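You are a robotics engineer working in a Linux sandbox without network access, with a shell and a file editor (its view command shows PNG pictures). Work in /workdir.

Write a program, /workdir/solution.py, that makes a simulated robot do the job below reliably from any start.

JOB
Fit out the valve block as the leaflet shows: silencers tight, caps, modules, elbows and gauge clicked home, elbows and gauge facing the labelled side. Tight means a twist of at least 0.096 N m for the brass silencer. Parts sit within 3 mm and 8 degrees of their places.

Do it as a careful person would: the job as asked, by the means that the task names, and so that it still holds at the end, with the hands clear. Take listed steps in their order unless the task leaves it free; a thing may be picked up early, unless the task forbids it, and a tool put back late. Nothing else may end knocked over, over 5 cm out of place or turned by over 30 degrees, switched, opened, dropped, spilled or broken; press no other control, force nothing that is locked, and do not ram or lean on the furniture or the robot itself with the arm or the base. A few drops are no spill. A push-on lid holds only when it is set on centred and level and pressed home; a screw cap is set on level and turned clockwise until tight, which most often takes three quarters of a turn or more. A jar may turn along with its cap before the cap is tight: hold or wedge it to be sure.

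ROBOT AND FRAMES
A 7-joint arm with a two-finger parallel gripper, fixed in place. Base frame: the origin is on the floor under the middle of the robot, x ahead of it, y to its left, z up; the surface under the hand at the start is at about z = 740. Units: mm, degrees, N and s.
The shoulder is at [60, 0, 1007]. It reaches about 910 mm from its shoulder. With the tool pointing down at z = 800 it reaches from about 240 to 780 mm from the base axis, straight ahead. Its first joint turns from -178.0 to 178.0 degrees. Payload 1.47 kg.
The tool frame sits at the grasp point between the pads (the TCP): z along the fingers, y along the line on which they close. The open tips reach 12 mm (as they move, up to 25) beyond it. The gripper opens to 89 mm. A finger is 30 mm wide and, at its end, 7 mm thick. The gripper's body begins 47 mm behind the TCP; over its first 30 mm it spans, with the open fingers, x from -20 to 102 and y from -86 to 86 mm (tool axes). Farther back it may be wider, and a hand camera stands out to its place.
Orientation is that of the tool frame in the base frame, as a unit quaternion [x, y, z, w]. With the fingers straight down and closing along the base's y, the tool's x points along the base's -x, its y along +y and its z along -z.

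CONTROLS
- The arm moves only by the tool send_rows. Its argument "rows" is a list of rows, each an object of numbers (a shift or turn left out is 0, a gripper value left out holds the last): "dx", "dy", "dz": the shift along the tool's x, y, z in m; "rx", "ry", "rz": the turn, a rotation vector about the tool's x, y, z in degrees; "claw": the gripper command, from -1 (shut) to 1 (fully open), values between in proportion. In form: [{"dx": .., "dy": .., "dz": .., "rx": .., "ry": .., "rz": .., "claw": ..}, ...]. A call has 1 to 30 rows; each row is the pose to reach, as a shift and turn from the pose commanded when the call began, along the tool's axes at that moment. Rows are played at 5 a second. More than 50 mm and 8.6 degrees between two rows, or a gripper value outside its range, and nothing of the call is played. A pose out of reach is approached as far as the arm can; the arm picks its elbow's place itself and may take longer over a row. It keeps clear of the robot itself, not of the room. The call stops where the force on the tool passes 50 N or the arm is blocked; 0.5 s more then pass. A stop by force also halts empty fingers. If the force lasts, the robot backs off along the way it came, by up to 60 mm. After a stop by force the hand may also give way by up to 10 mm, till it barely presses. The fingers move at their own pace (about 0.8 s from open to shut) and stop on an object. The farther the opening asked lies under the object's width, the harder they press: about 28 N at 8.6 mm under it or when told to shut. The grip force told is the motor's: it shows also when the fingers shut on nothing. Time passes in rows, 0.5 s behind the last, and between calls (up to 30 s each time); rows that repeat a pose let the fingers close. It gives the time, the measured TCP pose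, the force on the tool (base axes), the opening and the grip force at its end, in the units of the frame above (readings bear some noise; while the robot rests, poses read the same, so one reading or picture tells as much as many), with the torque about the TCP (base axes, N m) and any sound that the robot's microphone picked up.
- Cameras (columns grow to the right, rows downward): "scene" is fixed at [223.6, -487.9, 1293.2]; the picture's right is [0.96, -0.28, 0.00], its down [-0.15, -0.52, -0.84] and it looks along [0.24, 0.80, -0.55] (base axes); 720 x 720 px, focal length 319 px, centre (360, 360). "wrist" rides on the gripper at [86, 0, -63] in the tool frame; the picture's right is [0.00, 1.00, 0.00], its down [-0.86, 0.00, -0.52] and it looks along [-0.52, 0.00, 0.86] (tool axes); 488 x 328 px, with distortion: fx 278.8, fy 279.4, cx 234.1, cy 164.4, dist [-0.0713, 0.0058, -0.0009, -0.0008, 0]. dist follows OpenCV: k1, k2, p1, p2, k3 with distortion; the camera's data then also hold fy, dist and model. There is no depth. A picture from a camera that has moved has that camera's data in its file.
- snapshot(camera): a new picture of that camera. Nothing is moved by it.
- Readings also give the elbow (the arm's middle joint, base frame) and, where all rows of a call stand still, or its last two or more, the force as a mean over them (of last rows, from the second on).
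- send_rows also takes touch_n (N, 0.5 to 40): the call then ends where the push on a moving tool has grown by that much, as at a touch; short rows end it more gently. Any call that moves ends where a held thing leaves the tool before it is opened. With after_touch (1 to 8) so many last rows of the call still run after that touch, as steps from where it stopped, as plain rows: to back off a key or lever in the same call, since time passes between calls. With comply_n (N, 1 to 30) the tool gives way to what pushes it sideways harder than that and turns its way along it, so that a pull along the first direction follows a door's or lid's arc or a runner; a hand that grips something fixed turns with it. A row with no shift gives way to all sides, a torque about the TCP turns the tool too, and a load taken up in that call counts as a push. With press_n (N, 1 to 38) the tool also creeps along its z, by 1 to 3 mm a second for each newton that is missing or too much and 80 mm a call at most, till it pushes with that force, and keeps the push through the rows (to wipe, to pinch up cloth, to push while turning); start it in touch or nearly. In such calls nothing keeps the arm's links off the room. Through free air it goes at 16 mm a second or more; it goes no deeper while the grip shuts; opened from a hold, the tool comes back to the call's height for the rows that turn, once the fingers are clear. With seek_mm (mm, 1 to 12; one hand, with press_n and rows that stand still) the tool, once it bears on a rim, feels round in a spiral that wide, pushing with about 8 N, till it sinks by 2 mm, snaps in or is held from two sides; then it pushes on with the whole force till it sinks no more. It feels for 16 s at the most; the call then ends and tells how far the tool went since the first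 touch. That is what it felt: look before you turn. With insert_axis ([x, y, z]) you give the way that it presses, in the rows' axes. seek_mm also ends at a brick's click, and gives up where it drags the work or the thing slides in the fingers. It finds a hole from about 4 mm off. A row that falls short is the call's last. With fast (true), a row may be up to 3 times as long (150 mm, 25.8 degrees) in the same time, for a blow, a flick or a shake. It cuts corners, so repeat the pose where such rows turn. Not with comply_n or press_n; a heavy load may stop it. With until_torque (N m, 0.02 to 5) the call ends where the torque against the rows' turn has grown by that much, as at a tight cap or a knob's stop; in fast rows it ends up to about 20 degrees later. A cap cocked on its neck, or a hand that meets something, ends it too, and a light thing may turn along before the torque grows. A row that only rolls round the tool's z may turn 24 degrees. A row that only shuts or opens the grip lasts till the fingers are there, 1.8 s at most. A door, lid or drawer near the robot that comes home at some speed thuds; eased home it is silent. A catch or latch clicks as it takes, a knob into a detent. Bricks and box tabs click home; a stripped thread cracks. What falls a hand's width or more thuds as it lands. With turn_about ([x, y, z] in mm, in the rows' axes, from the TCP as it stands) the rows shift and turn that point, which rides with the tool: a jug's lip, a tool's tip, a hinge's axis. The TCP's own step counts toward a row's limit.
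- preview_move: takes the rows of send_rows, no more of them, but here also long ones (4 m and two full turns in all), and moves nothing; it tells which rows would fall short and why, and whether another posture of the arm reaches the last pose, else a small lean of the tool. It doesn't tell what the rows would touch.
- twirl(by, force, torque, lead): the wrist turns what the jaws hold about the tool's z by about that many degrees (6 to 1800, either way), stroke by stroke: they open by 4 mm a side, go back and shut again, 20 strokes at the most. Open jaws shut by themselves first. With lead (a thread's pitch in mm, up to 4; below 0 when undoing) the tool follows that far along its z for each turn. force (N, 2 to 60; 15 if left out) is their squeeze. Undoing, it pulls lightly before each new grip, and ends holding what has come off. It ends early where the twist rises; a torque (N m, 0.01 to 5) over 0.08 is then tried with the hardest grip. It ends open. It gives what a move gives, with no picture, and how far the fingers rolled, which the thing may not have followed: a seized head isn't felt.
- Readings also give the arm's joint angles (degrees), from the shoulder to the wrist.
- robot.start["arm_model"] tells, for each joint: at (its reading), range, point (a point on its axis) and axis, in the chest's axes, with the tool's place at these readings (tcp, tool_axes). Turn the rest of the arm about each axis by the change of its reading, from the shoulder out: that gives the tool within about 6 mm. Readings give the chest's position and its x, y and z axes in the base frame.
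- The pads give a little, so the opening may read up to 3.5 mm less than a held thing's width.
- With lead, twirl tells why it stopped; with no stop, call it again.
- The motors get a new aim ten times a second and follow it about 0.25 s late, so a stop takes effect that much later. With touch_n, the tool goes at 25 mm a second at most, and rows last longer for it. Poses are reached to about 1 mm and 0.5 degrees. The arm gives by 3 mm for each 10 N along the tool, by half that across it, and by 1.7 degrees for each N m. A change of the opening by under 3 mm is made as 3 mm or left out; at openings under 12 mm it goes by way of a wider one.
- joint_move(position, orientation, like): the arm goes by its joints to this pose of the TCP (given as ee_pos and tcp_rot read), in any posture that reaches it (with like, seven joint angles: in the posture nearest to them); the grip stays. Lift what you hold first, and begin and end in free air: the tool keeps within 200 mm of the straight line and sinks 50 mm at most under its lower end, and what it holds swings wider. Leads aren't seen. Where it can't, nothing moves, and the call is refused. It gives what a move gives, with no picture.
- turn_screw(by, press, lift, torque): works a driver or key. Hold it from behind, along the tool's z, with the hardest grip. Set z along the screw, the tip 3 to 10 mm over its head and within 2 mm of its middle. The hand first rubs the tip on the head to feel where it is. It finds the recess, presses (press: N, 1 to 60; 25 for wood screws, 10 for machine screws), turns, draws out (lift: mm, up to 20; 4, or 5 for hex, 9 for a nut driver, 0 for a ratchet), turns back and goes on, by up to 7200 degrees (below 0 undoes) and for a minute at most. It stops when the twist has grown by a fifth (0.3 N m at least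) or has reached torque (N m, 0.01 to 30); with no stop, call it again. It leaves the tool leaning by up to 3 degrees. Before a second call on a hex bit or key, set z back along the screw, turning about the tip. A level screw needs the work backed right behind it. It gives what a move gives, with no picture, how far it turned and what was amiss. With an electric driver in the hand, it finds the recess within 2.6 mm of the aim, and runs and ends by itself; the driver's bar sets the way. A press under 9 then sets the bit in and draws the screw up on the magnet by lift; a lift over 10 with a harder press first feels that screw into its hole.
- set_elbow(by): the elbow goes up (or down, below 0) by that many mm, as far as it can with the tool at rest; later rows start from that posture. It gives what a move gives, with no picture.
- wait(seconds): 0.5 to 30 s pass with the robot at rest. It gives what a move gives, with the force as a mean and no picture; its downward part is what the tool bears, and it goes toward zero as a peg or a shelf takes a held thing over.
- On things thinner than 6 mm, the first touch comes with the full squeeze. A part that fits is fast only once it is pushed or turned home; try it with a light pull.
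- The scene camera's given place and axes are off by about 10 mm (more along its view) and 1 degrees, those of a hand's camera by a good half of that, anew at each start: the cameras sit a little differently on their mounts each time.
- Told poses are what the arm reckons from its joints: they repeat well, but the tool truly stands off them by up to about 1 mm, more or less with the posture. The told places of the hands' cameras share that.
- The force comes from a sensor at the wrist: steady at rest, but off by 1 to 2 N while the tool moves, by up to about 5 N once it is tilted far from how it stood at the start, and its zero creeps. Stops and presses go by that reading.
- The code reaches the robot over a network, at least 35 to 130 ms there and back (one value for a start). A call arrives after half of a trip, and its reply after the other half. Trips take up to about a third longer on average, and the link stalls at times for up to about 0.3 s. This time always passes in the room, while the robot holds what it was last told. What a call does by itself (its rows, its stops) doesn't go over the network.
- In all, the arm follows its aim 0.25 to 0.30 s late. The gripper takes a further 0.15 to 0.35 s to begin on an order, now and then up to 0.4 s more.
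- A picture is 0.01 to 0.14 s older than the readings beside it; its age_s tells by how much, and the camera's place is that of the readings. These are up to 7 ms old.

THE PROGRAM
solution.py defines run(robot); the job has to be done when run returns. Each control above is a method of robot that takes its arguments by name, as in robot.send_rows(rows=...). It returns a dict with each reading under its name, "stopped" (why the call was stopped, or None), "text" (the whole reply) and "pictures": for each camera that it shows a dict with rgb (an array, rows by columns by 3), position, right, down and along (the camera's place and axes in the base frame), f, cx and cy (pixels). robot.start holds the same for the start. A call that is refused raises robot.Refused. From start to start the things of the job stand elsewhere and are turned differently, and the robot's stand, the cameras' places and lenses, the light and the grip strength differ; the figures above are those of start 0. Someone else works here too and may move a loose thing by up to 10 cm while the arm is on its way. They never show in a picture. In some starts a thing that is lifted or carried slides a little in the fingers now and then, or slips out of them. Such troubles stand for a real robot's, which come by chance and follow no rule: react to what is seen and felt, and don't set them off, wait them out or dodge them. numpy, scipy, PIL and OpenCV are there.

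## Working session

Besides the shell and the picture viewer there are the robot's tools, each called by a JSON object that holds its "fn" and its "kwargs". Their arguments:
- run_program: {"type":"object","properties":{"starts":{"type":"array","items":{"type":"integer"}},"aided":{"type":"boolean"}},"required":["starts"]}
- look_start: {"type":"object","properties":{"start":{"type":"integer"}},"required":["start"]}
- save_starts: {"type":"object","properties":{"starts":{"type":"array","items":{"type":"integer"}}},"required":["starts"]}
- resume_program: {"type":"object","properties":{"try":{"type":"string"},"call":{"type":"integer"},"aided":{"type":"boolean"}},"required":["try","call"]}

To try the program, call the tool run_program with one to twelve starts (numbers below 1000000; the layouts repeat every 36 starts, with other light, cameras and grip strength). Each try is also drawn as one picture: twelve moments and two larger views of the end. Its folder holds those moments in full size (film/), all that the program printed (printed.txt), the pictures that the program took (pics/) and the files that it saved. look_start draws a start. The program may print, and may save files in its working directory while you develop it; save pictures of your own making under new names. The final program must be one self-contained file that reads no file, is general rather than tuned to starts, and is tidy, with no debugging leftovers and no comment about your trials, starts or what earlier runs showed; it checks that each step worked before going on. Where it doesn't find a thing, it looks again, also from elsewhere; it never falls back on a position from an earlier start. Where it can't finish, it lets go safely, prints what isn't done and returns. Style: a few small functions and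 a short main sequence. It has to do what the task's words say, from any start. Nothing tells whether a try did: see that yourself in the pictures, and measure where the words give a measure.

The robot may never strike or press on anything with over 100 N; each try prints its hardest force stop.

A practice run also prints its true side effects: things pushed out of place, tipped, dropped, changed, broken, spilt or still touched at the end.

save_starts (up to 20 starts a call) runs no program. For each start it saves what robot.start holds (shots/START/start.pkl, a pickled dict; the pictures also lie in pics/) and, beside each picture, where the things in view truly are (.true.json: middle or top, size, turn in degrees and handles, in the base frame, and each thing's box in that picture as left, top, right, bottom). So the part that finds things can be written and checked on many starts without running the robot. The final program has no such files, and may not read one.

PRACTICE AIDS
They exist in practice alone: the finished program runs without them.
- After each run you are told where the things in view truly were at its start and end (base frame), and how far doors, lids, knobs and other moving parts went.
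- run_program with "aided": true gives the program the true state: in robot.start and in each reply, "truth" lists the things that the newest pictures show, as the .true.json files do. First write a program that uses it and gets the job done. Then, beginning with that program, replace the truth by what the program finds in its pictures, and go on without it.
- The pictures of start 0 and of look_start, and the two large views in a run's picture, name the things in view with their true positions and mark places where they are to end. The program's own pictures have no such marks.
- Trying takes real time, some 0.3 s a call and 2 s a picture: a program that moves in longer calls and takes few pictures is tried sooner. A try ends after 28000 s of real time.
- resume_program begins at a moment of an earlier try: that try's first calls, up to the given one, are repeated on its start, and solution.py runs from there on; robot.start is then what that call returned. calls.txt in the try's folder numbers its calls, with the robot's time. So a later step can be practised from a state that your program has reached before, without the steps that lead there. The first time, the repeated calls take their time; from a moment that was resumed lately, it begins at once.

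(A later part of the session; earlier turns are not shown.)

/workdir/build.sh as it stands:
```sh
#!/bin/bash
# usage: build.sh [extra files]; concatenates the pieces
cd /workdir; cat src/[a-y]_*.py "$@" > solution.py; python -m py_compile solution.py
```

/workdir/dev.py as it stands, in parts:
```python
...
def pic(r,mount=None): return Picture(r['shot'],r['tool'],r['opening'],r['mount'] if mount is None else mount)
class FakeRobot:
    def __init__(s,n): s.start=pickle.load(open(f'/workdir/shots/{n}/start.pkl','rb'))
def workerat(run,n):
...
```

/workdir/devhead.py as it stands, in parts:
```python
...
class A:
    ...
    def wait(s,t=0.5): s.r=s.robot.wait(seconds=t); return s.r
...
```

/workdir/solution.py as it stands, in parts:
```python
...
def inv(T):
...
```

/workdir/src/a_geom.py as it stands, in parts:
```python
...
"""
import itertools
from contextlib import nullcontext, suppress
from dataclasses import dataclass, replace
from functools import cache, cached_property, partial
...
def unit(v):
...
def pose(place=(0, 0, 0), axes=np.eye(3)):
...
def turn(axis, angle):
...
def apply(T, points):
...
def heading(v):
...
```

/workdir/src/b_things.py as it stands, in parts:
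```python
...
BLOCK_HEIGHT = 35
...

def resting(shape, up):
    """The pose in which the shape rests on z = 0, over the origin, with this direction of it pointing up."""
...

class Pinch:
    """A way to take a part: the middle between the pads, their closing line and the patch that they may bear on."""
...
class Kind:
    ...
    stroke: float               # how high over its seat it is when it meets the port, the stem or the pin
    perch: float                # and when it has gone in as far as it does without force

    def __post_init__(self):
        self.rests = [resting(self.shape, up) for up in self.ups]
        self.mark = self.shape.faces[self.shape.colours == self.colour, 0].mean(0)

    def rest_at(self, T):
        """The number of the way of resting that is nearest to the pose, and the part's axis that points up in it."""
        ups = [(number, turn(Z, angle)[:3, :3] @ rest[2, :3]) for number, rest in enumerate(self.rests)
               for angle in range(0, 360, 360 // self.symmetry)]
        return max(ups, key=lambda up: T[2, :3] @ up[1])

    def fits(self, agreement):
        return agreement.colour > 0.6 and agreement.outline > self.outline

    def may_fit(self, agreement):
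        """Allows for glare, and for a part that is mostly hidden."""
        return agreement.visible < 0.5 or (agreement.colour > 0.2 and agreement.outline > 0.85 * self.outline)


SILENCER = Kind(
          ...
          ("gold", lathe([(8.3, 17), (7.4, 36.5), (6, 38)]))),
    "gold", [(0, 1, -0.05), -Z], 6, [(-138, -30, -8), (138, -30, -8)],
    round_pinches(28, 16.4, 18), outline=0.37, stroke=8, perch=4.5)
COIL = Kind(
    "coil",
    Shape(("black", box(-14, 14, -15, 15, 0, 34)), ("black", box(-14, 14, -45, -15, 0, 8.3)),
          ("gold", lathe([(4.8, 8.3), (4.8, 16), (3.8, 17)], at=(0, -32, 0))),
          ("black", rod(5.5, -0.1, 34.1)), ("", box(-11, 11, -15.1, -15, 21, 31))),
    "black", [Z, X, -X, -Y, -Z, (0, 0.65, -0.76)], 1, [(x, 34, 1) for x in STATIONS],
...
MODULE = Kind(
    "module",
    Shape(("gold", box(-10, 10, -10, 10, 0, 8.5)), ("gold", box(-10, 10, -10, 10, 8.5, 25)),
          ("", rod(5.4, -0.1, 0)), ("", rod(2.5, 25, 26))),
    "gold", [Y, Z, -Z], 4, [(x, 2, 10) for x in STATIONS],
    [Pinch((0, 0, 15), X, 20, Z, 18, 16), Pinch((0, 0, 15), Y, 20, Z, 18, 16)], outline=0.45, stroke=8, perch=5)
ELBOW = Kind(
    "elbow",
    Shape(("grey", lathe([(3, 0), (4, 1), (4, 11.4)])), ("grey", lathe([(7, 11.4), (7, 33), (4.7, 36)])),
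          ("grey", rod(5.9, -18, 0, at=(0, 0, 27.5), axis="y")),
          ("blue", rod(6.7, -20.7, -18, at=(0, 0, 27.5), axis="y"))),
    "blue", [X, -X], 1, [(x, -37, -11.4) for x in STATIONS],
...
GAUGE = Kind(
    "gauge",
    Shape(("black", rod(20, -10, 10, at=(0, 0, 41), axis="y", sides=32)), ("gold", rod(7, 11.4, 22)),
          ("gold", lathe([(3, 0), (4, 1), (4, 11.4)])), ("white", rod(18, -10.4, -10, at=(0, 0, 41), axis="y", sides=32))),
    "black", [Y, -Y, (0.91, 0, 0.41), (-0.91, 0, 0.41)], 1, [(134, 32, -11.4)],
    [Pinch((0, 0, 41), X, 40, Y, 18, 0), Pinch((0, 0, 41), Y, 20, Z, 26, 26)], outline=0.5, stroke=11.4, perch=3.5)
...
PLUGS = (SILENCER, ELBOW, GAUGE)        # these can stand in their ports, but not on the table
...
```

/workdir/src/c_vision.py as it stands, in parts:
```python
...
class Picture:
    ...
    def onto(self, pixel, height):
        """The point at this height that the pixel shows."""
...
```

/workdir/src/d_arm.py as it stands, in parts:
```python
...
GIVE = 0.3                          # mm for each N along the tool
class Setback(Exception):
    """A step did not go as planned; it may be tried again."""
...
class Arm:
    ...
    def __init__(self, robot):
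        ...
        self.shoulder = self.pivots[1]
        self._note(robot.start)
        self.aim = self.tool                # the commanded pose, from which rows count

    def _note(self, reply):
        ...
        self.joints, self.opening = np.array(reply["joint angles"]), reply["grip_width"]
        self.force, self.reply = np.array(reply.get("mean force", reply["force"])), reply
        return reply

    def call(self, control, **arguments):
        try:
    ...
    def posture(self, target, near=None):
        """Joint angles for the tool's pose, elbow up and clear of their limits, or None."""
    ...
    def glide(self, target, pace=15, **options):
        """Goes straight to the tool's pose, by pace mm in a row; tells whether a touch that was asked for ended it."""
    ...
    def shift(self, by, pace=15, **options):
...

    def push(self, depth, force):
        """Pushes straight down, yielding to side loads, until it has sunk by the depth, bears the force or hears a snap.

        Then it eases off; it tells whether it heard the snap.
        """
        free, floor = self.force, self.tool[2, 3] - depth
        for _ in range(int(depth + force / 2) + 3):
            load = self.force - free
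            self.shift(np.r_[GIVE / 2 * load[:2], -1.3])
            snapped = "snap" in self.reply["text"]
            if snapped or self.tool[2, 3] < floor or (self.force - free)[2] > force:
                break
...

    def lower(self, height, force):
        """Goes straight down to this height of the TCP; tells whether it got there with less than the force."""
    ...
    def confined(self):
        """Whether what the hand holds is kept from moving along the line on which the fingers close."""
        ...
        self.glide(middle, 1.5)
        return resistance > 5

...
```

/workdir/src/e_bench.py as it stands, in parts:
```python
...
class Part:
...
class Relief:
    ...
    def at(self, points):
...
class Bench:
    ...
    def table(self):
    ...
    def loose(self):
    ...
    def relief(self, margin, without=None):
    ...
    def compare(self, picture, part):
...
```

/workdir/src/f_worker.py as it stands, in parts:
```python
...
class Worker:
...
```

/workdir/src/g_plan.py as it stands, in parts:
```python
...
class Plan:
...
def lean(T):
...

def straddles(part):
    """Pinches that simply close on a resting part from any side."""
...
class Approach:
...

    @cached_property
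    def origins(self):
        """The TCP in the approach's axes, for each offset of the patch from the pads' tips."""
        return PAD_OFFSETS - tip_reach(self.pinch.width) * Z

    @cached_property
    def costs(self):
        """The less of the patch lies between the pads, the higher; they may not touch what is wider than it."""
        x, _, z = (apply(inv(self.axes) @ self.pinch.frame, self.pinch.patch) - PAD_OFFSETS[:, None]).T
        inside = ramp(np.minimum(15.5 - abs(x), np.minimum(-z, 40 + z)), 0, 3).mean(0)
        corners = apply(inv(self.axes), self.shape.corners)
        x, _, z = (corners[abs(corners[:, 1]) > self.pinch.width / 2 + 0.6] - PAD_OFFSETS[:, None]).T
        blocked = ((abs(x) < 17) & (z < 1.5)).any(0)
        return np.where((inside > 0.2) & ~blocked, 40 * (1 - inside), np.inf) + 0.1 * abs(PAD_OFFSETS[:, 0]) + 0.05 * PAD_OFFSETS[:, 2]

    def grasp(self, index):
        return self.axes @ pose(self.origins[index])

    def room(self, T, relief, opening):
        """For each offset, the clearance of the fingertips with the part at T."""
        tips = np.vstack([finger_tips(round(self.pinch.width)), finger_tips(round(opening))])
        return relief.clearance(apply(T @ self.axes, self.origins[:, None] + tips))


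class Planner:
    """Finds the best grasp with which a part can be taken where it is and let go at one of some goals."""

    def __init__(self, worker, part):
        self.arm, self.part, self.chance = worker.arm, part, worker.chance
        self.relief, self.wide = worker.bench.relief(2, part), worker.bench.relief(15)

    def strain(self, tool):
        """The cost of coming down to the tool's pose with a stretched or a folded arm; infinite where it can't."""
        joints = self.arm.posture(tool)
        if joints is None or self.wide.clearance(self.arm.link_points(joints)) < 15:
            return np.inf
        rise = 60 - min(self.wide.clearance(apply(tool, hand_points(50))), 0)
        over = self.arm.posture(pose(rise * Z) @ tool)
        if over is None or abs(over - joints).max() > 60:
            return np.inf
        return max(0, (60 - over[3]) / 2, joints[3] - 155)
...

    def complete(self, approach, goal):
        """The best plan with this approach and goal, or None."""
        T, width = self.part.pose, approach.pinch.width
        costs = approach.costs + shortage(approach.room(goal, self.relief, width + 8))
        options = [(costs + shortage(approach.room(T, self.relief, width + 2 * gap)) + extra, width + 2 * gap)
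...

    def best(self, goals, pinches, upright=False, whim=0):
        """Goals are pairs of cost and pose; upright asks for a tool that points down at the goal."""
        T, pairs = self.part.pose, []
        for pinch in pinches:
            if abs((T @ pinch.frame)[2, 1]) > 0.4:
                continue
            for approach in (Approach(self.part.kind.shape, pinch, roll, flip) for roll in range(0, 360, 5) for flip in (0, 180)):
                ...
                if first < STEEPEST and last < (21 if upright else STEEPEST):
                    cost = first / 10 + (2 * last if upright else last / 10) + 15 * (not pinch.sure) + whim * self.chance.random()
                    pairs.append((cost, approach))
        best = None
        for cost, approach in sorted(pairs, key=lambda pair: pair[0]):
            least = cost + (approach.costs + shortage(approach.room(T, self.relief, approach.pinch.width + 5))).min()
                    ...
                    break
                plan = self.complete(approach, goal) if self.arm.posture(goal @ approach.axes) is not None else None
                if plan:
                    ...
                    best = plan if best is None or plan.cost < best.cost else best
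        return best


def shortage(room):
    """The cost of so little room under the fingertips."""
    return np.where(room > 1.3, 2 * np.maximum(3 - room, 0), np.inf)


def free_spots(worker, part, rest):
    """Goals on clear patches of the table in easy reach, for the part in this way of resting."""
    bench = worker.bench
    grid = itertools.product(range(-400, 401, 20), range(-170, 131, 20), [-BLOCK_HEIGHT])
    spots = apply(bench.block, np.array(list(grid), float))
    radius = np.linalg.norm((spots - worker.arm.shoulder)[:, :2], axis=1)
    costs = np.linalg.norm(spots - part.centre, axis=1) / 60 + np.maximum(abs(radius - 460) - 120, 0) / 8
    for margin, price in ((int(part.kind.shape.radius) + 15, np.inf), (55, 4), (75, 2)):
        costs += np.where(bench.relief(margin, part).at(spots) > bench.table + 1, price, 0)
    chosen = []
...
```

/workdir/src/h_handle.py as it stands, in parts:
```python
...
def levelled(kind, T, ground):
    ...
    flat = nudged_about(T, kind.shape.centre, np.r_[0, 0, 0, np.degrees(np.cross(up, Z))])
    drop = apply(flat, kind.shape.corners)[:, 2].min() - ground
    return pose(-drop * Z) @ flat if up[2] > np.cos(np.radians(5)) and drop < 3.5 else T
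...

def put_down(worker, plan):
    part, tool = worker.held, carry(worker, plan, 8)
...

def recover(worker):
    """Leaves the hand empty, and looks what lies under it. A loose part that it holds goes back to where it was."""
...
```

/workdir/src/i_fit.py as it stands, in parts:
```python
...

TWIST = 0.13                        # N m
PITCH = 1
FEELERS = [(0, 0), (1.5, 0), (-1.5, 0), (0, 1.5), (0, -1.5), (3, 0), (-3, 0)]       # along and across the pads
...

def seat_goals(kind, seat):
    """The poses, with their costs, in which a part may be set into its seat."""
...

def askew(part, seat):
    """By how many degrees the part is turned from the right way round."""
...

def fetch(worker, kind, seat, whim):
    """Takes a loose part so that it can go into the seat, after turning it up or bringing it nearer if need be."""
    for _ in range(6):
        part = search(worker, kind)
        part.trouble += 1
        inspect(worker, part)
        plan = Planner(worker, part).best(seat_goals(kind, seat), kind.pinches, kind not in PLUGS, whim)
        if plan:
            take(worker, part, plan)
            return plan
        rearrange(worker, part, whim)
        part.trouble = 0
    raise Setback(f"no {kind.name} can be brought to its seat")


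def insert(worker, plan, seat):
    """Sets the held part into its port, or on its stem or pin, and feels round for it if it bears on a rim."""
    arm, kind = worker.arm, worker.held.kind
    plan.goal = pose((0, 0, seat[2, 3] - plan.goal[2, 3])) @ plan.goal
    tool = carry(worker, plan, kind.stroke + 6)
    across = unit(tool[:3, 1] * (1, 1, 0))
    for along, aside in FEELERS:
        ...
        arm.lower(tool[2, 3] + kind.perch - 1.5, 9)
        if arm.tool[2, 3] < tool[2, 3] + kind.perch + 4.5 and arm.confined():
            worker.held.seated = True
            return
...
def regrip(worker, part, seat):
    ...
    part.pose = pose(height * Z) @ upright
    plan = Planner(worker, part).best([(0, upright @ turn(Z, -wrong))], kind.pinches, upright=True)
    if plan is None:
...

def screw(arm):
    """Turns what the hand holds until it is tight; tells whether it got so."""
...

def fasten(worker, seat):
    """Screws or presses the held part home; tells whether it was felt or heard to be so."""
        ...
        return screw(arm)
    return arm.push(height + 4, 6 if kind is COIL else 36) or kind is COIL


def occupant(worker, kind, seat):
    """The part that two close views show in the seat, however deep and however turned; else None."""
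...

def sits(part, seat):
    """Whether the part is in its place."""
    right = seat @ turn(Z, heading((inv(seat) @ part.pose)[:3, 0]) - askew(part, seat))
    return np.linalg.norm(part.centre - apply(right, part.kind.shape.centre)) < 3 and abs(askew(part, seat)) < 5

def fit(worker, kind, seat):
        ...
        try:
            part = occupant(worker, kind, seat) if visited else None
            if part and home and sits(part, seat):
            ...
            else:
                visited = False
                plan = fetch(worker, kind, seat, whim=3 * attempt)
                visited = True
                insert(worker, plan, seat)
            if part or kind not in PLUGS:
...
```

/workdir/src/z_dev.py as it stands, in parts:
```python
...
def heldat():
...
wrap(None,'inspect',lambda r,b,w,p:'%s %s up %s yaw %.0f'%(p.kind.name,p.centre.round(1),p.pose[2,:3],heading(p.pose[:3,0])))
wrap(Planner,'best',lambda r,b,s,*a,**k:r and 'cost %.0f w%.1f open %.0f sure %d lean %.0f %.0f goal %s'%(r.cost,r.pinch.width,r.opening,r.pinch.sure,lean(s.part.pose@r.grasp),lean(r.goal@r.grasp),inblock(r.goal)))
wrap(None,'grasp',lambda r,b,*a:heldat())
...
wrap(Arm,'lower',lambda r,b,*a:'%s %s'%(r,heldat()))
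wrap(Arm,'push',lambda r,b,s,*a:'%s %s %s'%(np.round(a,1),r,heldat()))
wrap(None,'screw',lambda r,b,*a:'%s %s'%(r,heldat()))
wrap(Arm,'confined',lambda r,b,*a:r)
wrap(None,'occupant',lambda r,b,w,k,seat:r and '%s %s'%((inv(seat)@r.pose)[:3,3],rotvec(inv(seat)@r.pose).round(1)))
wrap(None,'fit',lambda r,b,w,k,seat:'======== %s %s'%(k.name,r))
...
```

View /workdir/tmp/a.png

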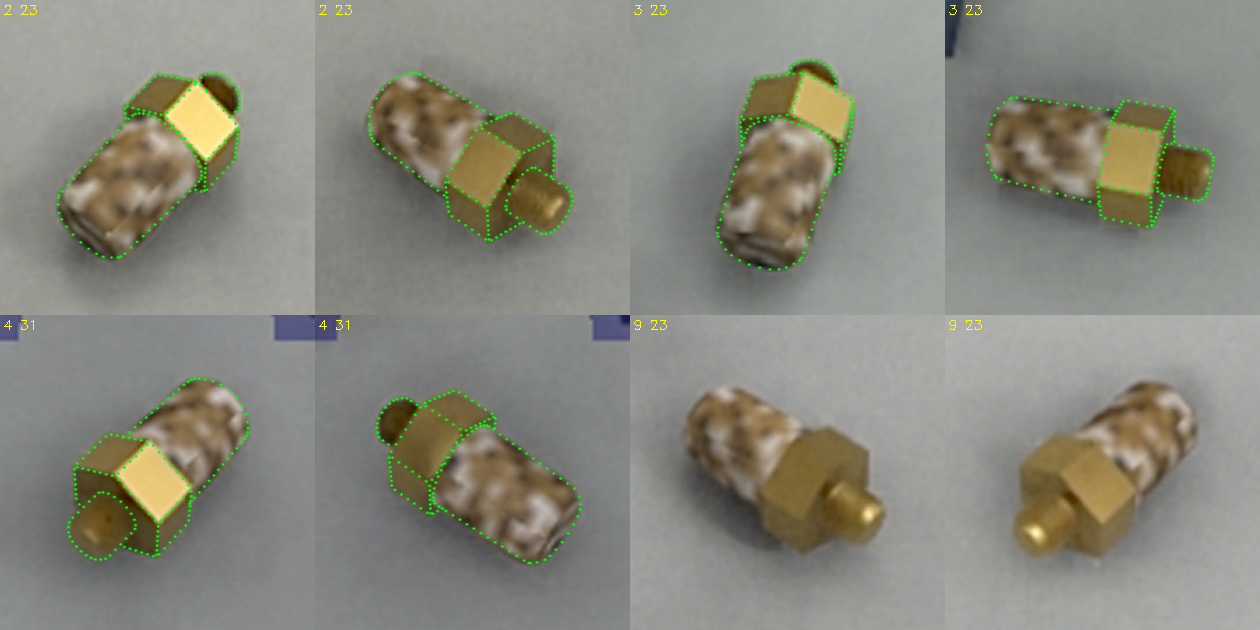

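```bash
cd /workdir && cat > tmp/e5.py <<'EOF'
import sys; sys.path.insert(0,'/workdir')
from sub import *
cut('b','def resting','class Pinch','')
sub('b','''    perch: float                # and when it has gone in as far as it does without force

    def __post_init__(self):
        self.rests = [resting(self.shape, up) for up in self.ups]
        self.mark = self.shape.faces[self.shape.colours == self.colour, 0].mean(0)
''','''    perch: float                # and when it has gone in as far as it does without force
    girth: float = np.inf       # how far from its axis it bears on the table, at the most

    def __post_init__(self):
        self.rests = [self.resting(up) for up in self.ups]
        self.mark = self.shape.faces[self.shape.colours == self.colour, 0].mean(0)

    def bottom(self, T):
        """The height of the surface on which the part would rest in this pose."""
        corners = self.shape.corners.copy()
        corners[:, :2] /= np.maximum(np.linalg.norm(corners[:, :2], axis=1, keepdims=True) / self.girth, 1)
        return apply(T, corners)[:, 2].min()

    def resting(self, up):
        """The pose in which the part rests on z = 0, over the origin, with this direction of it pointing up."""
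        up = unit(np.array(up, float))
        across = unit(np.cross(up, X if abs(up[0]) < 0.5 else Y))
        T = pose(axes=np.array([across, np.cross(up, across), up]))
        return pose((*-apply(T, self.shape.centre)[:2], -self.bottom(T))) @ T
''')
sub('b','[(0, 1, -0.05), -Z], 6','[(1, 0, -0.05), (0, 1, -0.05), -Z], 6')
sub('b','outline=0.37, stroke=8, perch=4.5)','outline=0.42, stroke=8, perch=4.5, girth=8.7)')
sub('b','outline=0.45, stroke=8, perch=5','outline=0.45, stroke=9, perch=5')
sub('h','drop = apply(flat, kind.shape.corners)[:, 2].min() - ground','drop = kind.bottom(flat) - ground')
# arm
sub('d','''        self._note(robot.start)
''','''        self.latched = False                # whether the last that was heard of a part was its click
        self._note(robot.start)
''')
sub('d','''        self.force, self.reply = np.array(reply.get("mean force", reply["force"])), reply
''','''        self.force, self.reply = np.array(reply.get("mean force", reply["force"])), reply
        for sound in re.findall(r"\\b(snap|pop)\\b", reply.get("text", "")):
            self.latched = sound == "snap"
''')
sub('a','import itertools\n','import itertools\nimport re\n')
cut('d','    def push','    def lower','''    def push(self, depth, force):
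        """Pushes straight down, yielding to side loads, until it has sunk by the depth, bears the force or hears a click."""
        free, floor, latched = self.force, self.tool[2, 3] - depth, self.latched
        for _ in range(int(depth + force / 2) + 3):
            load = self.force - free
            self.shift(np.r_[GIVE / 2 * load[:2], -1.3])
            if self.latched > latched or self.tool[2, 3] < floor or (self.force - free)[2] > force:
                break
        self.glide(pose(self.tool[:3, 3], self.aim[:3, :3]))

''')
sub('d','resistance > 5','resistance > 3')
# planner
sub('g','''    def complete(self, approach, goal):
        """The best plan with this approach and goal, or None."""
        T, width = self.part.pose, approach.pinch.width
''','''    def complete(self, T, approach, goal):
        """The best plan with this approach and goal, or None."""
        width = approach.pinch.width
''')
sub('g','''    def best(self, goals, pinches, upright=False, whim=0):
        """Goals are pairs of cost and pose; upright asks for a tool that points down at the goal."""
        T, pairs = self.part.pose, []
        for pinch in pinches:
            if abs((T @ pinch.frame)[2, 1]) > 0.4:
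''','''    def best(self, T, goals, pinches, upright=False):
        """The best plan for the part at T. Goals are pairs of cost and pose; upright asks for a tool that points down there."""
        pairs = []
        for pinch in pinches:
            if not goals or abs((T @ pinch.frame)[2, 1]) > 0.4:
''')
sub('g','+ whim * self.chance.random()','+ self.whim * self.chance.random()')
sub('g','self.complete(approach, goal)','self.complete(T, approach, goal)')
sub('g','''    def __init__(self, worker, part):
        self.arm, self.part, self.chance = worker.arm, part, worker.chance
''','''    def __init__(self, worker, part, whim=0):
        self.arm, self.bench, self.part = worker.arm, worker.bench, part
        self.whim, self.chance = whim, worker.chance        # the greater the whim, the more the choice varies
''')
cut('g','def shortage','\0' if 0 else None,'''    @cached_property
    def spots(self):
        """Clear patches of the table in easy reach, as pairs of cost and place."""
        bench, part = self.bench, self.part
        grid = itertools.product(range(-400, 401, 20), range(-170, 131, 20), [-BLOCK_HEIGHT])
        spots = apply(bench.block, np.array(list(grid), float))
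        radius = np.linalg.norm((spots - self.arm.shoulder)[:, :2], axis=1)
        costs = np.linalg.norm(spots - part.centre, axis=1) / 60 + np.maximum(abs(radius - 460) - 120, 0) / 8
        for margin, price in ((int(part.kind.shape.radius) + 15, np.inf), (55, 4), (75, 2)):
            costs += np.where(bench.relief(margin, part).at(spots) > bench.table + 1, price, 0)
        chosen = []
        for index in np.argsort(costs):
            if costs[index] < np.inf and len(chosen) < 5 and all(np.linalg.norm(spots[index] - spots[i]) > 70 for i in chosen):
                chosen.append(index)
        return [(costs[index], spots[index]) for index in chosen]

    def table_goals(self, rest):
        return [(cost, pose(spot) @ turn(Z, yaw) @ rest) for cost, spot in self.spots for yaw in range(0, 360, 30)]

    def to_seat(self, T, seat):
        kind = self.part.kind
        return self.best(T, seat_goals(kind, seat), kind.pinches, upright=kind not in PLUGS)

    def stand_up(self, T):
        kind = self.part.kind
        return None if kind in PLUGS or T[2, 2] > 0.8 else self.best(T, self.table_goals(kind.resting(Z)), kind.pinches)

    def detour(self, seat):
        """A plan that sets the part down so that it can be stood up or brought to its seat from there."""
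        kind, T = self.part.kind, self.part.pose
        now, up = kind.rest_at(T)
        others = [(rest, kind.pinches) for number, rest in enumerate(kind.rests) if number != now]
        for rest, pinches in [(kind.resting(up), kind.pinches + straddles(self.part))] + others:
            goals = self.table_goals(rest)
            if self.best(T, goals[::5], pinches):
                onward = ((cost, goal, self.to_seat(goal, seat) or self.stand_up(goal)) for cost, goal in goals[::2] + goals[1::2])
                useful = itertools.islice(((cost + plan.cost, goal) for cost, goal, plan in onward if plan), 5)
                plan = self.best(T, sorted(useful, key=lambda goal: goal[0]), pinches)
                if plan:
                    return plan
        return None

    def aside(self):
        """A plan that sets the part on any free spot."""
        kind, T = self.part.kind, self.part.pose
        goals = [(cost, goal) for cost, goal in self.table_goals(kind.resting(kind.rest_at(T)[1]))
                 if np.linalg.norm((goal - T)[:2, 3]) > 50]
        return self.best(T, goals, kind.pinches + straddles(self.part))
''')
sub('g','''        return best


    @cached''','''        return best

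    @cached''')
sub('g','def straddles','''def shortage(room):
    """The cost of so little room under the fingertips."""
    return np.where(room > 1.3, 2 * np.maximum(3 - room, 0), np.inf)


def seat_goals(kind, seat):
    """The poses, with their costs, in which a part may be set into its seat."""
    perch = seat @ pose(kind.perch * Z if kind in PLUGS else (0, 0, 0))
    if kind in (ELBOW, GAUGE):
        return [(abs(yaw) / 10, perch @ turn(Z, yaw)) for yaw in sorted(range(-75, 76, 15), key=abs)]
    return [(0, perch @ turn(Z, yaw)) for yaw in range(0, 360, max(30, 360 // kind.symmetry))]


def straddles''')
cut('i','def seat_goals','def askew','')
cut('h','def put_down','def recover','''def move(worker, part, plan):
    """Takes a loose part and puts it down on the table."""
    take(worker, part, plan)
    tool = carry(worker, plan, 8)
    worker.arm.lower(tool[2, 3] - 3, 5)
    if worker.arm.tool[2, 3] > tool[2, 3] + 7:
        raise Setback("the place is not free")
    let_go(worker)
    part.pose = levelled(part.kind, part.pose, worker.bench.table)


def make_room(worker, wanted, whim):
    """Sets aside the nearest neighbour of a part that cannot be taken as it should, or else the part itself."""
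    def distance(part):
        return np.linalg.norm(part.centre - wanted.centre) or 100

    for part in sorted((part for part in worker.bench.loose() if distance(part) <= 100), key=distance):
        inspect(worker, part)
        plan = Planner(worker, part, whim).aside()
        if plan:
            return move(worker, part, plan)
    raise Setback(f"there is no way to take the {wanted.kind.name}")


''')
cut('i','def fetch','def insert','''def fetch(worker, kind, seat, whim):
    """Takes a loose part so that it can go into the seat, after standing it up or bringing it nearer if need be."""
    for _ in range(6):
        part = search(worker, kind)
        part.trouble += 1
        inspect(worker, part)
        planner = Planner(worker, part, whim)
        plan = planner.to_seat(part.pose, seat)
        if plan:
            take(worker, part, plan)
            return plan
        plan = planner.stand_up(part.pose) or planner.detour(seat)
        if plan:
            move(worker, part, plan)
            part.trouble -= 1
        else:
            make_room(worker, part, whim)
    raise Setback(f"no {kind.name} can be brought to its seat")


''')
sub('i','''        if arm.tool[2, 3] < tool[2, 3] + kind.perch + 4.5 and arm.confined():
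''','''        short = arm.tool[2, 3] - tool[2, 3] - kind.perch
        if (kind not in PLUGS and short < 0.6 * (kind.stroke - kind.perch)) or (short < 4.5 and arm.confined()):
''')
sub('i','Planner(worker, part).best([(0,','Planner(worker, part).best(part.pose, [(0,')
sub('i','''    return arm.push(height + 4, 6 if kind is COIL else 36) or kind is COIL
''','''    if not arm.latched:
        arm.push(height + 4, 6 if kind is COIL else 36)
    return arm.latched or kind is COIL
''')
cut('i','def occupant','def sits','''def occupant(worker, kind, seat, felt):
    """The part in the seat as two close views show it, however deep and turned; None if it is neither seen nor was felt."""
    bench, part = worker.bench, Part(kind, seat @ pose(kind.perch * Z), seated=True)
    bench.parts = [other for other in bench.parts
                   if other.kind is not kind or np.linalg.norm((other.centre - part.centre)[:2]) > 22] + [part]
    pictures = [worker.look(part.centre, heading(seat[:3, 1]) + swerve, 40, 170) for swerve in (-40, 40)]
    bench.parts.remove(part)
    tried = [seat @ pose(up * Z) @ turn(Z, yaw) for up in np.arange(0, kind.stroke, 3) for yaw in range(0, 360 // kind.symmetry, 12)]
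    tried.sort(key=lambda T: -evidence(bench, replace(part, pose=T), pictures))
    part = likeliest(bench, part, tried[:3], pictures)
    if not any(map(kind.may_fit if felt else kind.fits, (bench.compare(picture, part) for picture in pictures))):
        return None
    bench.parts.append(part)
    return part


''')
sub('i','apply(right, part.kind.shape.centre)) < 3 and','apply(right, part.kind.shape.centre)) < 3.5 and')
sub('i','occupant(worker, kind, seat) if visited','occupant(worker, kind, seat, home) if visited')
sub('i','''                visited = False
                plan''','''                visited = worker.arm.latched = False
                plan''')
sub('i','''                visited = True
                insert''','''                visited, worker.arm.latched = True, False
                insert''')
sub('i','visited = worker.arm.latched = False\n                plan','visited = False\n                plan')
sub('z',"lean(s.part.pose@r.grasp)","lean(a[0]@r.grasp)")
sub('z',"lambda r,b,w,k,seat:r and '%s %s'%((inv(seat)","lambda r,b,w,k,seat,felt:r and '%s %s'%((inv(seat)")
sub('z',"'%s %s %s'%(np.round(a,1),r,heldat())","'%s %s %s'%(np.round(a,1),s.latched,heldat())")
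sub('z',"wrap(Planner,'best',lambda r,b,s,*a,**k:r and 'cost %.0f w%.1f open %.0f sure %d lean %.0f %.0f goal %s'%(r.cost,r.pinch.width,r.opening,r.pinch.sure,lean(a[0]@r.grasp),lean(r.goal@r.grasp),inblock(r.goal)))",
"""wrap(Planner,'detour',lambda r,b,*a:'%s (%.0fs)'%(bool(r),time.process_time()-b),lambda *a:time.process_time())
wrap(Planner,'aside',lambda r,b,*a:bool(r))
wrap(None,'hover',lambda x,b,w,p,r:'cost %.0f w%.1f open %.0f sure %d lean %.0f %.0f goal %s'%(r.cost,r.pinch.width,r.opening,r.pinch.sure,lean(p.pose@r.grasp),lean(r.goal@r.grasp),inblock(r.goal)))""")
EOF
python3 tmp/e5.py && ./build.sh src/z_dev.py && cat > tmp/c15.py <<'EOF'
exec(open('/workdir/dev.py').read())
for s,n,kind,si in [(2,144,ELBOW,1),(2,147,ELBOW,1),(9,171,ELBOW,0),(5,330,ELBOW,3),(4,125,MODULE,2),(0,201,ELBOW,0)]:
    w,L=workerat(f'015_start{s}',n); B=w.bench; c=pic(L[n-1]).onto((254,178),750)
    part=min(B.loose(),key=lambda q:np.linalg.norm(q.centre-c)); seat=B.block@pose(kind.seats[si]); P=Planner(w,part)
    t=time.time(); a=P.to_seat(part.pose,seat); b=None if a else P.stand_up(part.pose); t1=time.time()-t; d=P.detour(seat)
    print(s,n,part.kind.name,part.centre,part.pose[2,:3],bool(a),bool(b),'%.1f'%t1,d and ((inv(B.block)@d.goal)[:3,3],d.cost),'%.1fs'%(time.time()-t-t1))
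EOF
python3 tmp/c15.py
```

```text
2 144 elbow [ 641.44 -386.54  746.94] [ 1.  0. -0.] False False 0.1 (array([100.99, 133.06, -28.  ]), np.float64(70.9536049012272)) 14.8s
2 147 elbow [ 570.25 -270.21  746.94] [ 1.  0. -0.] False False 0.1 (array([100.99, 133.06, -28.  ]), np.float64(40.14953297209859)) 9.9s
9 171 elbow [366.5  156.76 746.83] [ 1.  0. -0.] False False 0.5 None 54.0s
5 330 elbow [620.98 171.41 745.69] [ 1.  0. -0.] False False 0.1 (array([273.18, 148.01, -28.  ]), np.float64(36.334541797633925)) 10.1s
4 125 module [ 99.68 579.85 750.31] [ 0.  1. -0.] False True 9.7 (array([-370.86, -100.83,  -25.  ]), np.float64(48.836064438272565)) 40.8s
0 201 elbow [332.94 148.46 746.78] [ 1.  0. -0.] False False 0.1 (array([ -79.16, -171.99,  -28.  ]), np.float64(48.620706338471095)) 10.9s
```

```bash
cd /workdir && grep -E "elbow True|goal \[ *-?(78|26)\. +-37" runs/015_start9/events.txt | cut -c1-120; grep -B6 -m1 -E "goal \[ *-?(78|26)\. +-37" runs/015_start9/events.txt | cut -c1-120; cat > tmp/c16.py <<'EOF'
exec(open('/workdir/dev.py').read())
import cProfile,pstats
s,n,kind,si=9,171,ELBOW,0
w,L=workerat(f'015_start{s}',n); B=w.bench; c=pic(L[n-1]).onto((254,178),750)
part=min(B.loose(),key=lambda q:np.linalg.norm(q.centre-c)); seat=B.block@pose(kind.seats[si]); P=Planner(w,part)
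print([(round(c,1),apply(inv(B.block),s)) for c,s in P.spots])
for si in range(4):
  seat=B.block@pose(kind.seats[si])
  for up in (X,-X):
    print(si,up,[ (lambda p: p and int(p.cost))(P.to_seat(g,seat)) for c,g in P.table_goals(kind.resting(up))[:12]])
cProfile.run('P.best(part.pose,P.table_goals(kind.resting(X)),kind.pinches+straddles(part)); [P.to_seat(g,seat) for c,g in P.table_goals(kind.resting(X))[:12]]','/tmp/prof')
pstats.Stats('/tmp/prof').sort_stats('cumtime').print_stats(14)
EOF
python3 tmp/c16.py | cut -c1-150 | grep -v "^$"
```

```text
2390 p155 best cost 43 w27.7 open 42 sure 1 lean 40 50 goal [-78.  -37.   -7.9] [ -0.   0. -15.] (1s)
2441 p159 best cost 1 w27.7 open 42 sure 1 lean 0 0 goal [-78.  -37.  -11.4] [-0.  0. -0.] (0s)
2482 p161 fit ======== elbow True
3965 p301 best cost 45 w27.7 open 42 sure 1 lean 40 50 goal [-26.  -37.   -7.9] [ -0.   0. -15.] (0s)
4011 p305 best cost 2 w27.7 open 42 sure 1 lean 0 0 goal [-26.  -37.  -11.4] [ 0.  0. -0.] (0s)
4052 p307 fit ======== elbow True
4118 p313 best cost 43 w27.7 open 42 sure 1 lean 40 50 goal [ 26.  -37.   -7.9] [ -0.   0. -15.] (1s)
4169 p317 best cost 1 w27.7 open 42 sure 1 lean 0 0 goal [ 26.  -37.  -11.4] [-0.  0. -0.] (0s)
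4210 p319 fit ======== elbow True
4331 p330 best cost 38 w27.7 open 42 sure 1 lean 50 40 goal [ 78.  -37.   -7.9] [0. 0. 0.] (1s)
4383 p334 best cost 3 w27.7 open 36 sure 1 lean 0 0 goal [ 78.  -37.  -11.4] [-0. -0. -0.] (0s)
4425 p336 fit ======== elbow True
2344 p151 best cost 1 w27.7 open 42 sure 1 lean 0 0 goal [  92.1 -187.6  -28. ] [-100.9  -41.7 -100.9] (1s)
2360 p152 grasp [ 105.5 -147.5  -27.6] [-74.9 -65.5 -74.8] w27.6
2363 p153 check_grip [0. 0. 0.] [0. 0. 0.]
2370 p153 push [2 5] False [  93.8 -187.5  -27.8] [-100.9  -41.2 -101. ] w27.6
2370 p153 lower False [  93.8 -187.5  -27.8] [-100.9  -41.2 -101. ] w27.6
2390 p155 inspect elbow [438.   84.3 746.8] up [ 1.  0. -0.] yaw 2
2390 p155 best cost 43 w27.7 open 42 sure 1 lean 40 50 goal [-78.  -37.   -7.9] [ -0.   0. -15.] (1s)
[(np.float64(0.1), array([   0., -170.,  -35.])), (np.float64(1.4), array([  80., -170.,  -35.])), (np.float64(2.7), array([ 160., -170.,  -35.])), (n
0 [1. 0. 0.] [None, None, None, None, None, None, None, None, None, None, None, None]
0 [-1. -0. -0.] [None, None, None, None, None, None, None, None, None, None, None, None]
1 [1. 0. 0.] [None, None, 42, 40, 32, 35, 51, None, 51, 35, 32, 32]
1 [-1. -0. -0.] [52, None, 51, 35, 32, 32, None, None, 45, 40, 32, 35]
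2 [1. 0. 0.] [None, None, 42, 40, 32, 35, 51, None, 51, 35, 32, 32]
2 [-1. -0. -0.] [51, None, 51, 35, 32, 32, None, None, 44, 40, 32, 35]
3 [1. 0. 0.] [None, None, 41, 39, 32, 35, 49, None, 49, 35, 32, 32]
3 [-1. -0. -0.] [51, None, 51, 35, 32, 32, None, None, 44, 40, 32, 35]
Sat Dec 26 04:15:24 2026    /tmp/prof
         4302827 function calls in 13.194 seconds
   Ordered by: cumulative time
   List reduced from 145 to 14 due to restriction <14>
   ncalls  tottime  percall  cumtime  percall filename:lineno(function)
        1    0.000    0.000   13.194   13.194 {built-in method builtins.exec}
        1    0.001    0.001   13.193   13.193 <string>:1(<module>)
       13    0.029    0.002   13.185    1.014 /workdir/src/g_plan.py:116(best)
       12    0.000    0.000   11.806    0.984 /workdir/src/g_plan.py:161(to_seat)
      943    0.045    0.000    8.457    0.009 /workdir/src/g_plan.py:102(complete)
     4590    1.964    0.000    7.433    0.002 /workdir/src/g_plan.py:74(room)
     2528    0.479    0.000    4.342    0.002 /workdir/src/d_arm.py:56(posture)
    10001    0.211    0.000    3.876    0.000 /workdir/src/e_bench.py:49(clearance)
    10001    0.914    0.000    3.375    0.000 /workdir/src/e_bench.py:45(at)
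    10001    1.840    0.000    2.461    0.000 /workdir/src/e_bench.py:41(cells)
      738    0.012    0.000    2.379    0.003 /workdir/src/g_plan.py:88(strain)
    19979    1.041    0.000    2.050    0.000 /workdir/src/d_arm.py:46(forward)
    10943    2.044    0.000    2.044    0.000 /workdir/src/a_geom.py:39(apply)
   166598    1.039    0.000    1.039    0.000 {Rodrigues}
```

```bash
cd /workdir && cat > tmp/e6.py <<'EOF'
import sys; sys.path.insert(0,'/workdir')
from sub import *
cut('g','    def complete','    def best','''    def complete(self, T, approach, openings, goal):
        """The best plan with this approach and goal, or None; openings are pairs of the offsets' costs and an opening."""
        width = approach.pinch.width
        extras = shortage(approach.room(goal, self.relief, width + 8))
        ranked = sorted((costs[i] + extras[i], i, opening) for costs, opening in openings for i in np.argsort(costs + extras)[:4])
        for cost, index, opening in ranked:
            grasp = approach.grasp(index)
            if cost < np.inf and self.free(T @ grasp, width, opening) and self.free(goal @ grasp, width, width + 8):
                cost += self.strain(goal @ grasp) + self.strain(T @ grasp)
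                return Plan(cost, approach.pinch, grasp, opening, goal) if cost < np.inf else None
        return None

''')
cut('g','        best = None\n','    @cached_property\n    def spots','''        best, bound = None, np.inf
        for cost, approach in sorted(pairs, key=lambda pair: pair[0]):
            if cost + approach.costs.min() >= bound:
                continue
            gaps = ((approach.pinch.width + 2 * gap, extra) for gap, extra in ((7, 0), (4, 3), (2.5, 10)))
            openings = [(approach.costs + shortage(approach.room(T, self.relief, width)) + extra, width) for width, extra in gaps]
            least = cost + min(costs.min() for costs, _ in openings)
            if least < bound:
                least += self.strain(T @ approach.grasp(approach.costs.argmin()))
            for extra, goal in goals:
                if least + extra < bound - 1 and self.arm.posture(goal @ approach.axes) is not None:
                    plan = self.complete(T, approach, openings, goal)
                    if plan and plan.cost + cost + extra < bound:
                        best, bound = plan, plan.cost + cost + extra
        return best and replace(best, cost=bound)

''')
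EOF
python3 tmp/e6.py && python3 tmp/c15.py; grep -n twirl runs/015_start1/calls.txt | head -3 | cut -c1-150
cat > solution.py <<'EOF'
import numpy as np
def run(robot):
    r=robot.wait(seconds=1); print('free',r['wrist_torque'])
    r=robot.send_rows(rows=[{"claw":-1}]); r=robot.wait(seconds=1); print('shut',r['wrist_torque'],r['force'],r['grip_width'])
    from scipy.spatial.transform import Rotation as R
    q0=R.from_quat(r['tcp_rot'])
    for k in range(24):
        r=robot.send_rows(rows=[{"rz":2 if k<12 else 6}]*3)
        a=(q0.inv()*R.from_quat(r['tcp_rot'])).as_rotvec(degrees=True)[2]
        print('%.1f'%a,r['wrist_torque'],r['force'],r['stopped'] or '',[l for l in r['text'].split('\n') if 'heard' in l])
EOF
```

```text
2 144 elbow [ 641.44 -386.54  746.94] [ 1.  0. -0.] False False 0.1 (array([100.99, 133.06, -28.  ]), np.float64(70.9536049012272)) 13.9s
2 147 elbow [ 570.25 -270.21  746.94] [ 1.  0. -0.] False False 0.1 (array([100.99, 133.06, -28.  ]), np.float64(40.14953297209859)) 7.6s
9 171 elbow [366.5  156.76 746.83] [ 1.  0. -0.] False False 0.3 None 25.1s
5 330 elbow [620.98 171.41 745.69] [ 1.  0. -0.] False False 0.1 (array([273.18, 148.01, -28.  ]), np.float64(36.334541797633925)) 7.5s
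4 125 module [ 99.68 579.85 750.31] [ 0.  1. -0.] False True 4.6 (array([-370.86, -100.83,  -25.  ]), np.float64(48.836064438272565)) 25.8s
0 201 elbow [332.94 148.46 746.78] [ 1.  0. -0.] False False 0.1 (array([ -79.16, -171.99,  -28.  ]), np.float64(48.620706338471095)) 8.5s
179:179 357.5 s twirl
180:180 394.8 s twirl
414:414 822.1 s twirl
```

{"fn": "resume_program", "kwargs": {"try": "015_start1", "call": 180}}

```text
start 1: the program ran to its end; ended at 430 s after 27 calls; force stops 0; side effects: vb vent is still touched; picture: runs/016_start1/film.png
truly, at the start (base frame, mm): valve coil middle [613.0, 296.0, 757.0], turned 30.0 degrees; valve coil middle [318.0, 257.0, 757.0], turned 33.0 degrees; valve coil middle [599.0, -39.0, 757.0], turned 64.0 degrees; valve coil middle [409.0, 239.0, 757.0], turned 105.0 degrees; brass silencer middle [647.0, -340.0, 749.0], turned 32.0 degrees; brass silencer middle [501.0, -237.0, 753.0], turned 21.0 degrees; coil cap middle [456.0, 394.0, 747.0], turned -82.0 degrees; coil cap middle [416.0, 21.0, 747.0], turned -153.0 degrees; coil cap middle [512.0, 186.0, 747.0], turned 148.0 degrees; coil cap middle [399.0, -71.0, 747.0], turned -3.0 degrees; indicator module middle [569.0, 226.0, 750.0], turned 90.0 degrees; indicator module middle [440.0, 176.0, 750.0], turned -6.0 degrees; indicator module middle [376.0, 67.0, 750.0], turned 102.0 degrees; indicator module middle [304.0, 53.0, 750.0], turned 108.0 degrees; air elbow middle [286.0, -111.0, 747.0], turned 77.0 degrees; air elbow middle [296.0, -179.0, 747.0], turned -105.0 degrees
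truly, at the end (base frame, mm): valve coil middle [613.0, 296.0, 757.0], turned 30.0 degrees; valve coil middle [318.0, 257.0, 757.0], turned 33.0 degrees; valve coil middle [599.0, -39.0, 757.0], turned 64.0 degrees; valve coil middle [409.0, 239.0, 757.0], turned 105.0 degrees; brass silencer middle [460.0, 88.0, 787.0], turned -30.0 degrees; brass silencer middle [501.0, -237.0, 753.0], turned 21.0 degrees; coil cap middle [416.0, 21.0, 747.0], turned -153.0 degrees; coil cap middle [512.0, 186.0, 747.0], turned 148.0 degrees; coil cap middle [399.0, -71.0, 747.0], turned -3.0 degrees; indicator module middle [569.0, 226.0, 750.0], turned 90.0 degrees; indicator module middle [440.0, 176.0, 750.0], turned -6.0 degrees; indicator module middle [376.0, 67.0, 750.0], turned 102.0 degrees; indicator module middle [304.0, 53.0, 750.0], turned 108.0 degrees; air elbow middle [286.0, -111.0, 747.0], turned 77.0 degrees; air elbow middle [296.0, -179.0, 747.0], turned -105.0 degrees; air elbow middle [337.0, -410.0, 747.0], turned -11.0 degrees
free [0.06, 0.05, 0.0]
shut [0.08, 0.04, 0.0] [0.2, -0.4, -0.3] 16.8
1.5 [0.08, 0.05, 0.09] [0.3, -1.1, -0.6]  []
3.4 [0.06, 0.03, 0.06] [0.1, -1.2, -0.5]  []
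5.5 [0.06, 0.08, 0.05] [0.3, -1.0, -0.7]  []
7.6 [0.07, 0.09, 0.04] [0.1, -1.3, -0.3]  []
9.2 [0.07, 0.02, 0.13] [0.0, -0.5, -0.2]  []
11.4 [0.07, 0.02, 0.13] [0.1, -0.6, -0.5]  []
13.3 [0.08, 0.01, 0.15] [0.1, -0.9, -0.5]  []
15.5 [0.07, 0.0, 0.12] [-0.1, -0.8, -0.5]  []
17.5 [0.1, 0.0, 0.13] [0.0, -0.8, -0.5]  []
19.3 [0.04, 0.03, 0.15] [0.1, -0.5, -0.6]  []
21.3 [0.09, 0.05, 0.16] [0.2, -0.8, -0.6]  []
23.4 [0.04, 0.08, 0.18] [0.4, -0.7, -0.5]  []
29.3 [0.03, 0.08, 0.15] [0.1, -0.8, -0.2]  []
35.6 [0.07, 0.05, 0.09] [0.1, -0.5, -0.4]  []
41.3 [0.06, 0.04, 0.08] [-0.3, -0.6, -0.4]  []
47.6 [0.1, 0.05, 0.04] [0.6, 0.2, -0.5]  []
53.4 [0.08, 0.01, 0.2] [0.3, -0.6, -0.4]  []
59.4 [-0.02, 0.01, 0.2] [1.1, -0.2, -0.4]  []
65.4 [0.11, -0.03, 0.16] [1.6, 1.5, -0.7]  []
71.6 [0.12, 0.03, 0.06] [0.5, 0.4, -0.4]  []
77.5 [0.1, -0.01, 0.03] [0.7, -0.2, -0.4]  []
83.4 [0.07, 0.01, 0.16] [1.1, -0.7, -0.5]  []
89.2 [0.09, 0.03, 0.21] [0.4, -0.4, -0.6]  []
95.5 [0.07, -0.04, 0.16] [0.5, -0.1, -0.5]  []
```

```bash
cd /workdir && cat > solution.py <<'EOF'
import numpy as np
def ang(robot):
    t=robot.snapshot(camera='scene')['truth']; t=t['things'] if isinstance(t,dict) else t
    return [{k:v for k,v in x.items() if 'turn' in k or 'yaw' in k} for x in t if 'silencer' in x['name'] and (x.get('centre') or [0,0,0])[2]>770]
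def run(robot):
    for tq in (0.04,0.07,0.1,0.13):
        r=robot.twirl(by=600,force=25,torque=tq,lead=1); print(tq,r['stopped'],r['fingers rolled'],ang(robot))
    r=robot.send_rows(rows=[{"claw":-1}])
    for k in range(10):
        r=robot.send_rows(rows=[{"rz":2}]*3); print(r['wrist_torque'][2],ang(robot))
    r=robot.send_rows(rows=[{"claw":-0.43}])
    for tq in (0.16,0.2,0.3):
        r=robot.twirl(by=600,force=25,torque=tq,lead=1); print(tq,r['stopped'],r['fingers rolled'],ang(robot),[l for l in r['text'].split('\n') if 'heard' in l])
EOF
```

```text
(no output)
```

{"fn": "resume_program", "kwargs": {"try": "015_start1", "call": 179, "aided": true}}

```text
start 1: the program ran to its end; ended at 528 s after 36 calls; force stops 0; side effects: none; picture: runs/017_start1/film.png
truly, at the start (base frame, mm): valve coil middle [613.0, 296.0, 757.0], turned 30.0 degrees; valve coil middle [318.0, 257.0, 757.0], turned 33.0 degrees; valve coil middle [599.0, -39.0, 757.0], turned 64.0 degrees; valve coil middle [409.0, 239.0, 757.0], turned 105.0 degrees; brass silencer middle [647.0, -340.0, 749.0], turned 32.0 degrees; brass silencer middle [501.0, -237.0, 753.0], turned 21.0 degrees; coil cap middle [456.0, 394.0, 747.0], turned -82.0 degrees; coil cap middle [416.0, 21.0, 747.0], turned -153.0 degrees; coil cap middle [512.0, 186.0, 747.0], turned 148.0 degrees; coil cap middle [399.0, -71.0, 747.0], turned -3.0 degrees; indicator module middle [569.0, 226.0, 750.0], turned 90.0 degrees; indicator module middle [440.0, 176.0, 750.0], turned -6.0 degrees; indicator module middle [376.0, 67.0, 750.0], turned 102.0 degrees; indicator module middle [304.0, 53.0, 750.0], turned 108.0 degrees; air elbow middle [286.0, -111.0, 747.0], turned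 77.0 degrees; air elbow middle [296.0, -179.0, 747.0], turned -105.0 degrees
truly, at the end (base frame, mm): valve coil middle [613.0, 296.0, 757.0], turned 30.0 degrees; valve coil middle [318.0, 257.0, 757.0], turned 33.0 degrees; valve coil middle [599.0, -39.0, 757.0], turned 64.0 degrees; valve coil middle [409.0, 239.0, 757.0], turned 105.0 degrees; brass silencer middle [460.0, 88.0, 787.0], turned -30.0 degrees; brass silencer middle [501.0, -237.0, 753.0], turned 21.0 degrees; coil cap middle [416.0, 21.0, 747.0], turned -153.0 degrees; coil cap middle [512.0, 186.0, 747.0], turned 148.0 degrees; coil cap middle [399.0, -71.0, 747.0], turned -3.0 degrees; indicator module middle [569.0, 226.0, 750.0], turned 90.0 degrees; indicator module middle [440.0, 176.0, 750.0], turned -6.0 degrees; indicator module middle [376.0, 67.0, 750.0], turned 102.0 degrees; indicator module middle [304.0, 53.0, 750.0], turned 108.0 degrees; air elbow middle [286.0, -111.0, 747.0], turned 77.0 degrees; air elbow middle [296.0, -179.0, 747.0], turned -105.0 degrees; air elbow middle [337.0, -410.0, 747.0], turned -11.0 degrees
0.04 the twist at the wrist rose to the torque asked for 310.0 [{'yaw': -10.0}]
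0.07 the twist at the wrist rose to the torque asked for 1.0 [{'yaw': -14.0}]
0.1 the twist at the wrist rose to the torque asked for 2.0 [{'yaw': -17.0}]
0.13 the twist at the wrist rose to the torque asked for 2.0 [{'yaw': -18.0}]
0.11 []
0.1 [{'yaw': -21.0}]
0.11 [{'yaw': -22.0}]
0.16 []
0.15 [{'yaw': -25.0}]
0.16 [{'yaw': -27.0}]
0.17 [{'yaw': -29.0}]
0.17 [{'yaw': -30.0}]
0.19 [{'yaw': -30.0}]
0.21 [{'yaw': -30.0}]
0.16 the twist at the wrist rose to the torque asked for 1.0 [{'yaw': -30.0}] []
0.2 the twist at the wrist rose to the torque asked for 19.0 [{'yaw': -30.0}] []
0.3 the twist at the wrist rose to the torque asked for 510.0 [{'yaw': -30.0}] []
```

```bash
cd /workdir && cat > tmp/e7.py <<'EOF'
import sys; sys.path.insert(0,'/workdir')
from sub import *
sub('i','TWIST = 0.13                        # N m\n','TIGHT, SNUG = 0.13, 0.18            # N m; the twist that stays is somewhat less than the one that is reached\n')
cut('i','def screw','def fasten','''def twirl(arm, by, torque):
    """Turns what the hand holds; gives the reason why it ended early, if it did."""
    stopped = arm.call("twirl", by=by, force=25, torque=torque, lead=PITCH)["stopped"]
    arm.aim = arm.tool
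    return stopped


def screw(arm):
    """Turns what the hand holds until it is tight; tells whether it got so."""
    stopped = next(filter(None, (twirl(arm, 1200, TIGHT) for _ in range(3))), "")
    if "torque asked for" in stopped:
        twirl(arm, 60, SNUG)
    return "torque asked for" in stopped


''')
EOF
python3 tmp/e7.py && ./build.sh src/z_dev.py
```

```text
(no output)
```

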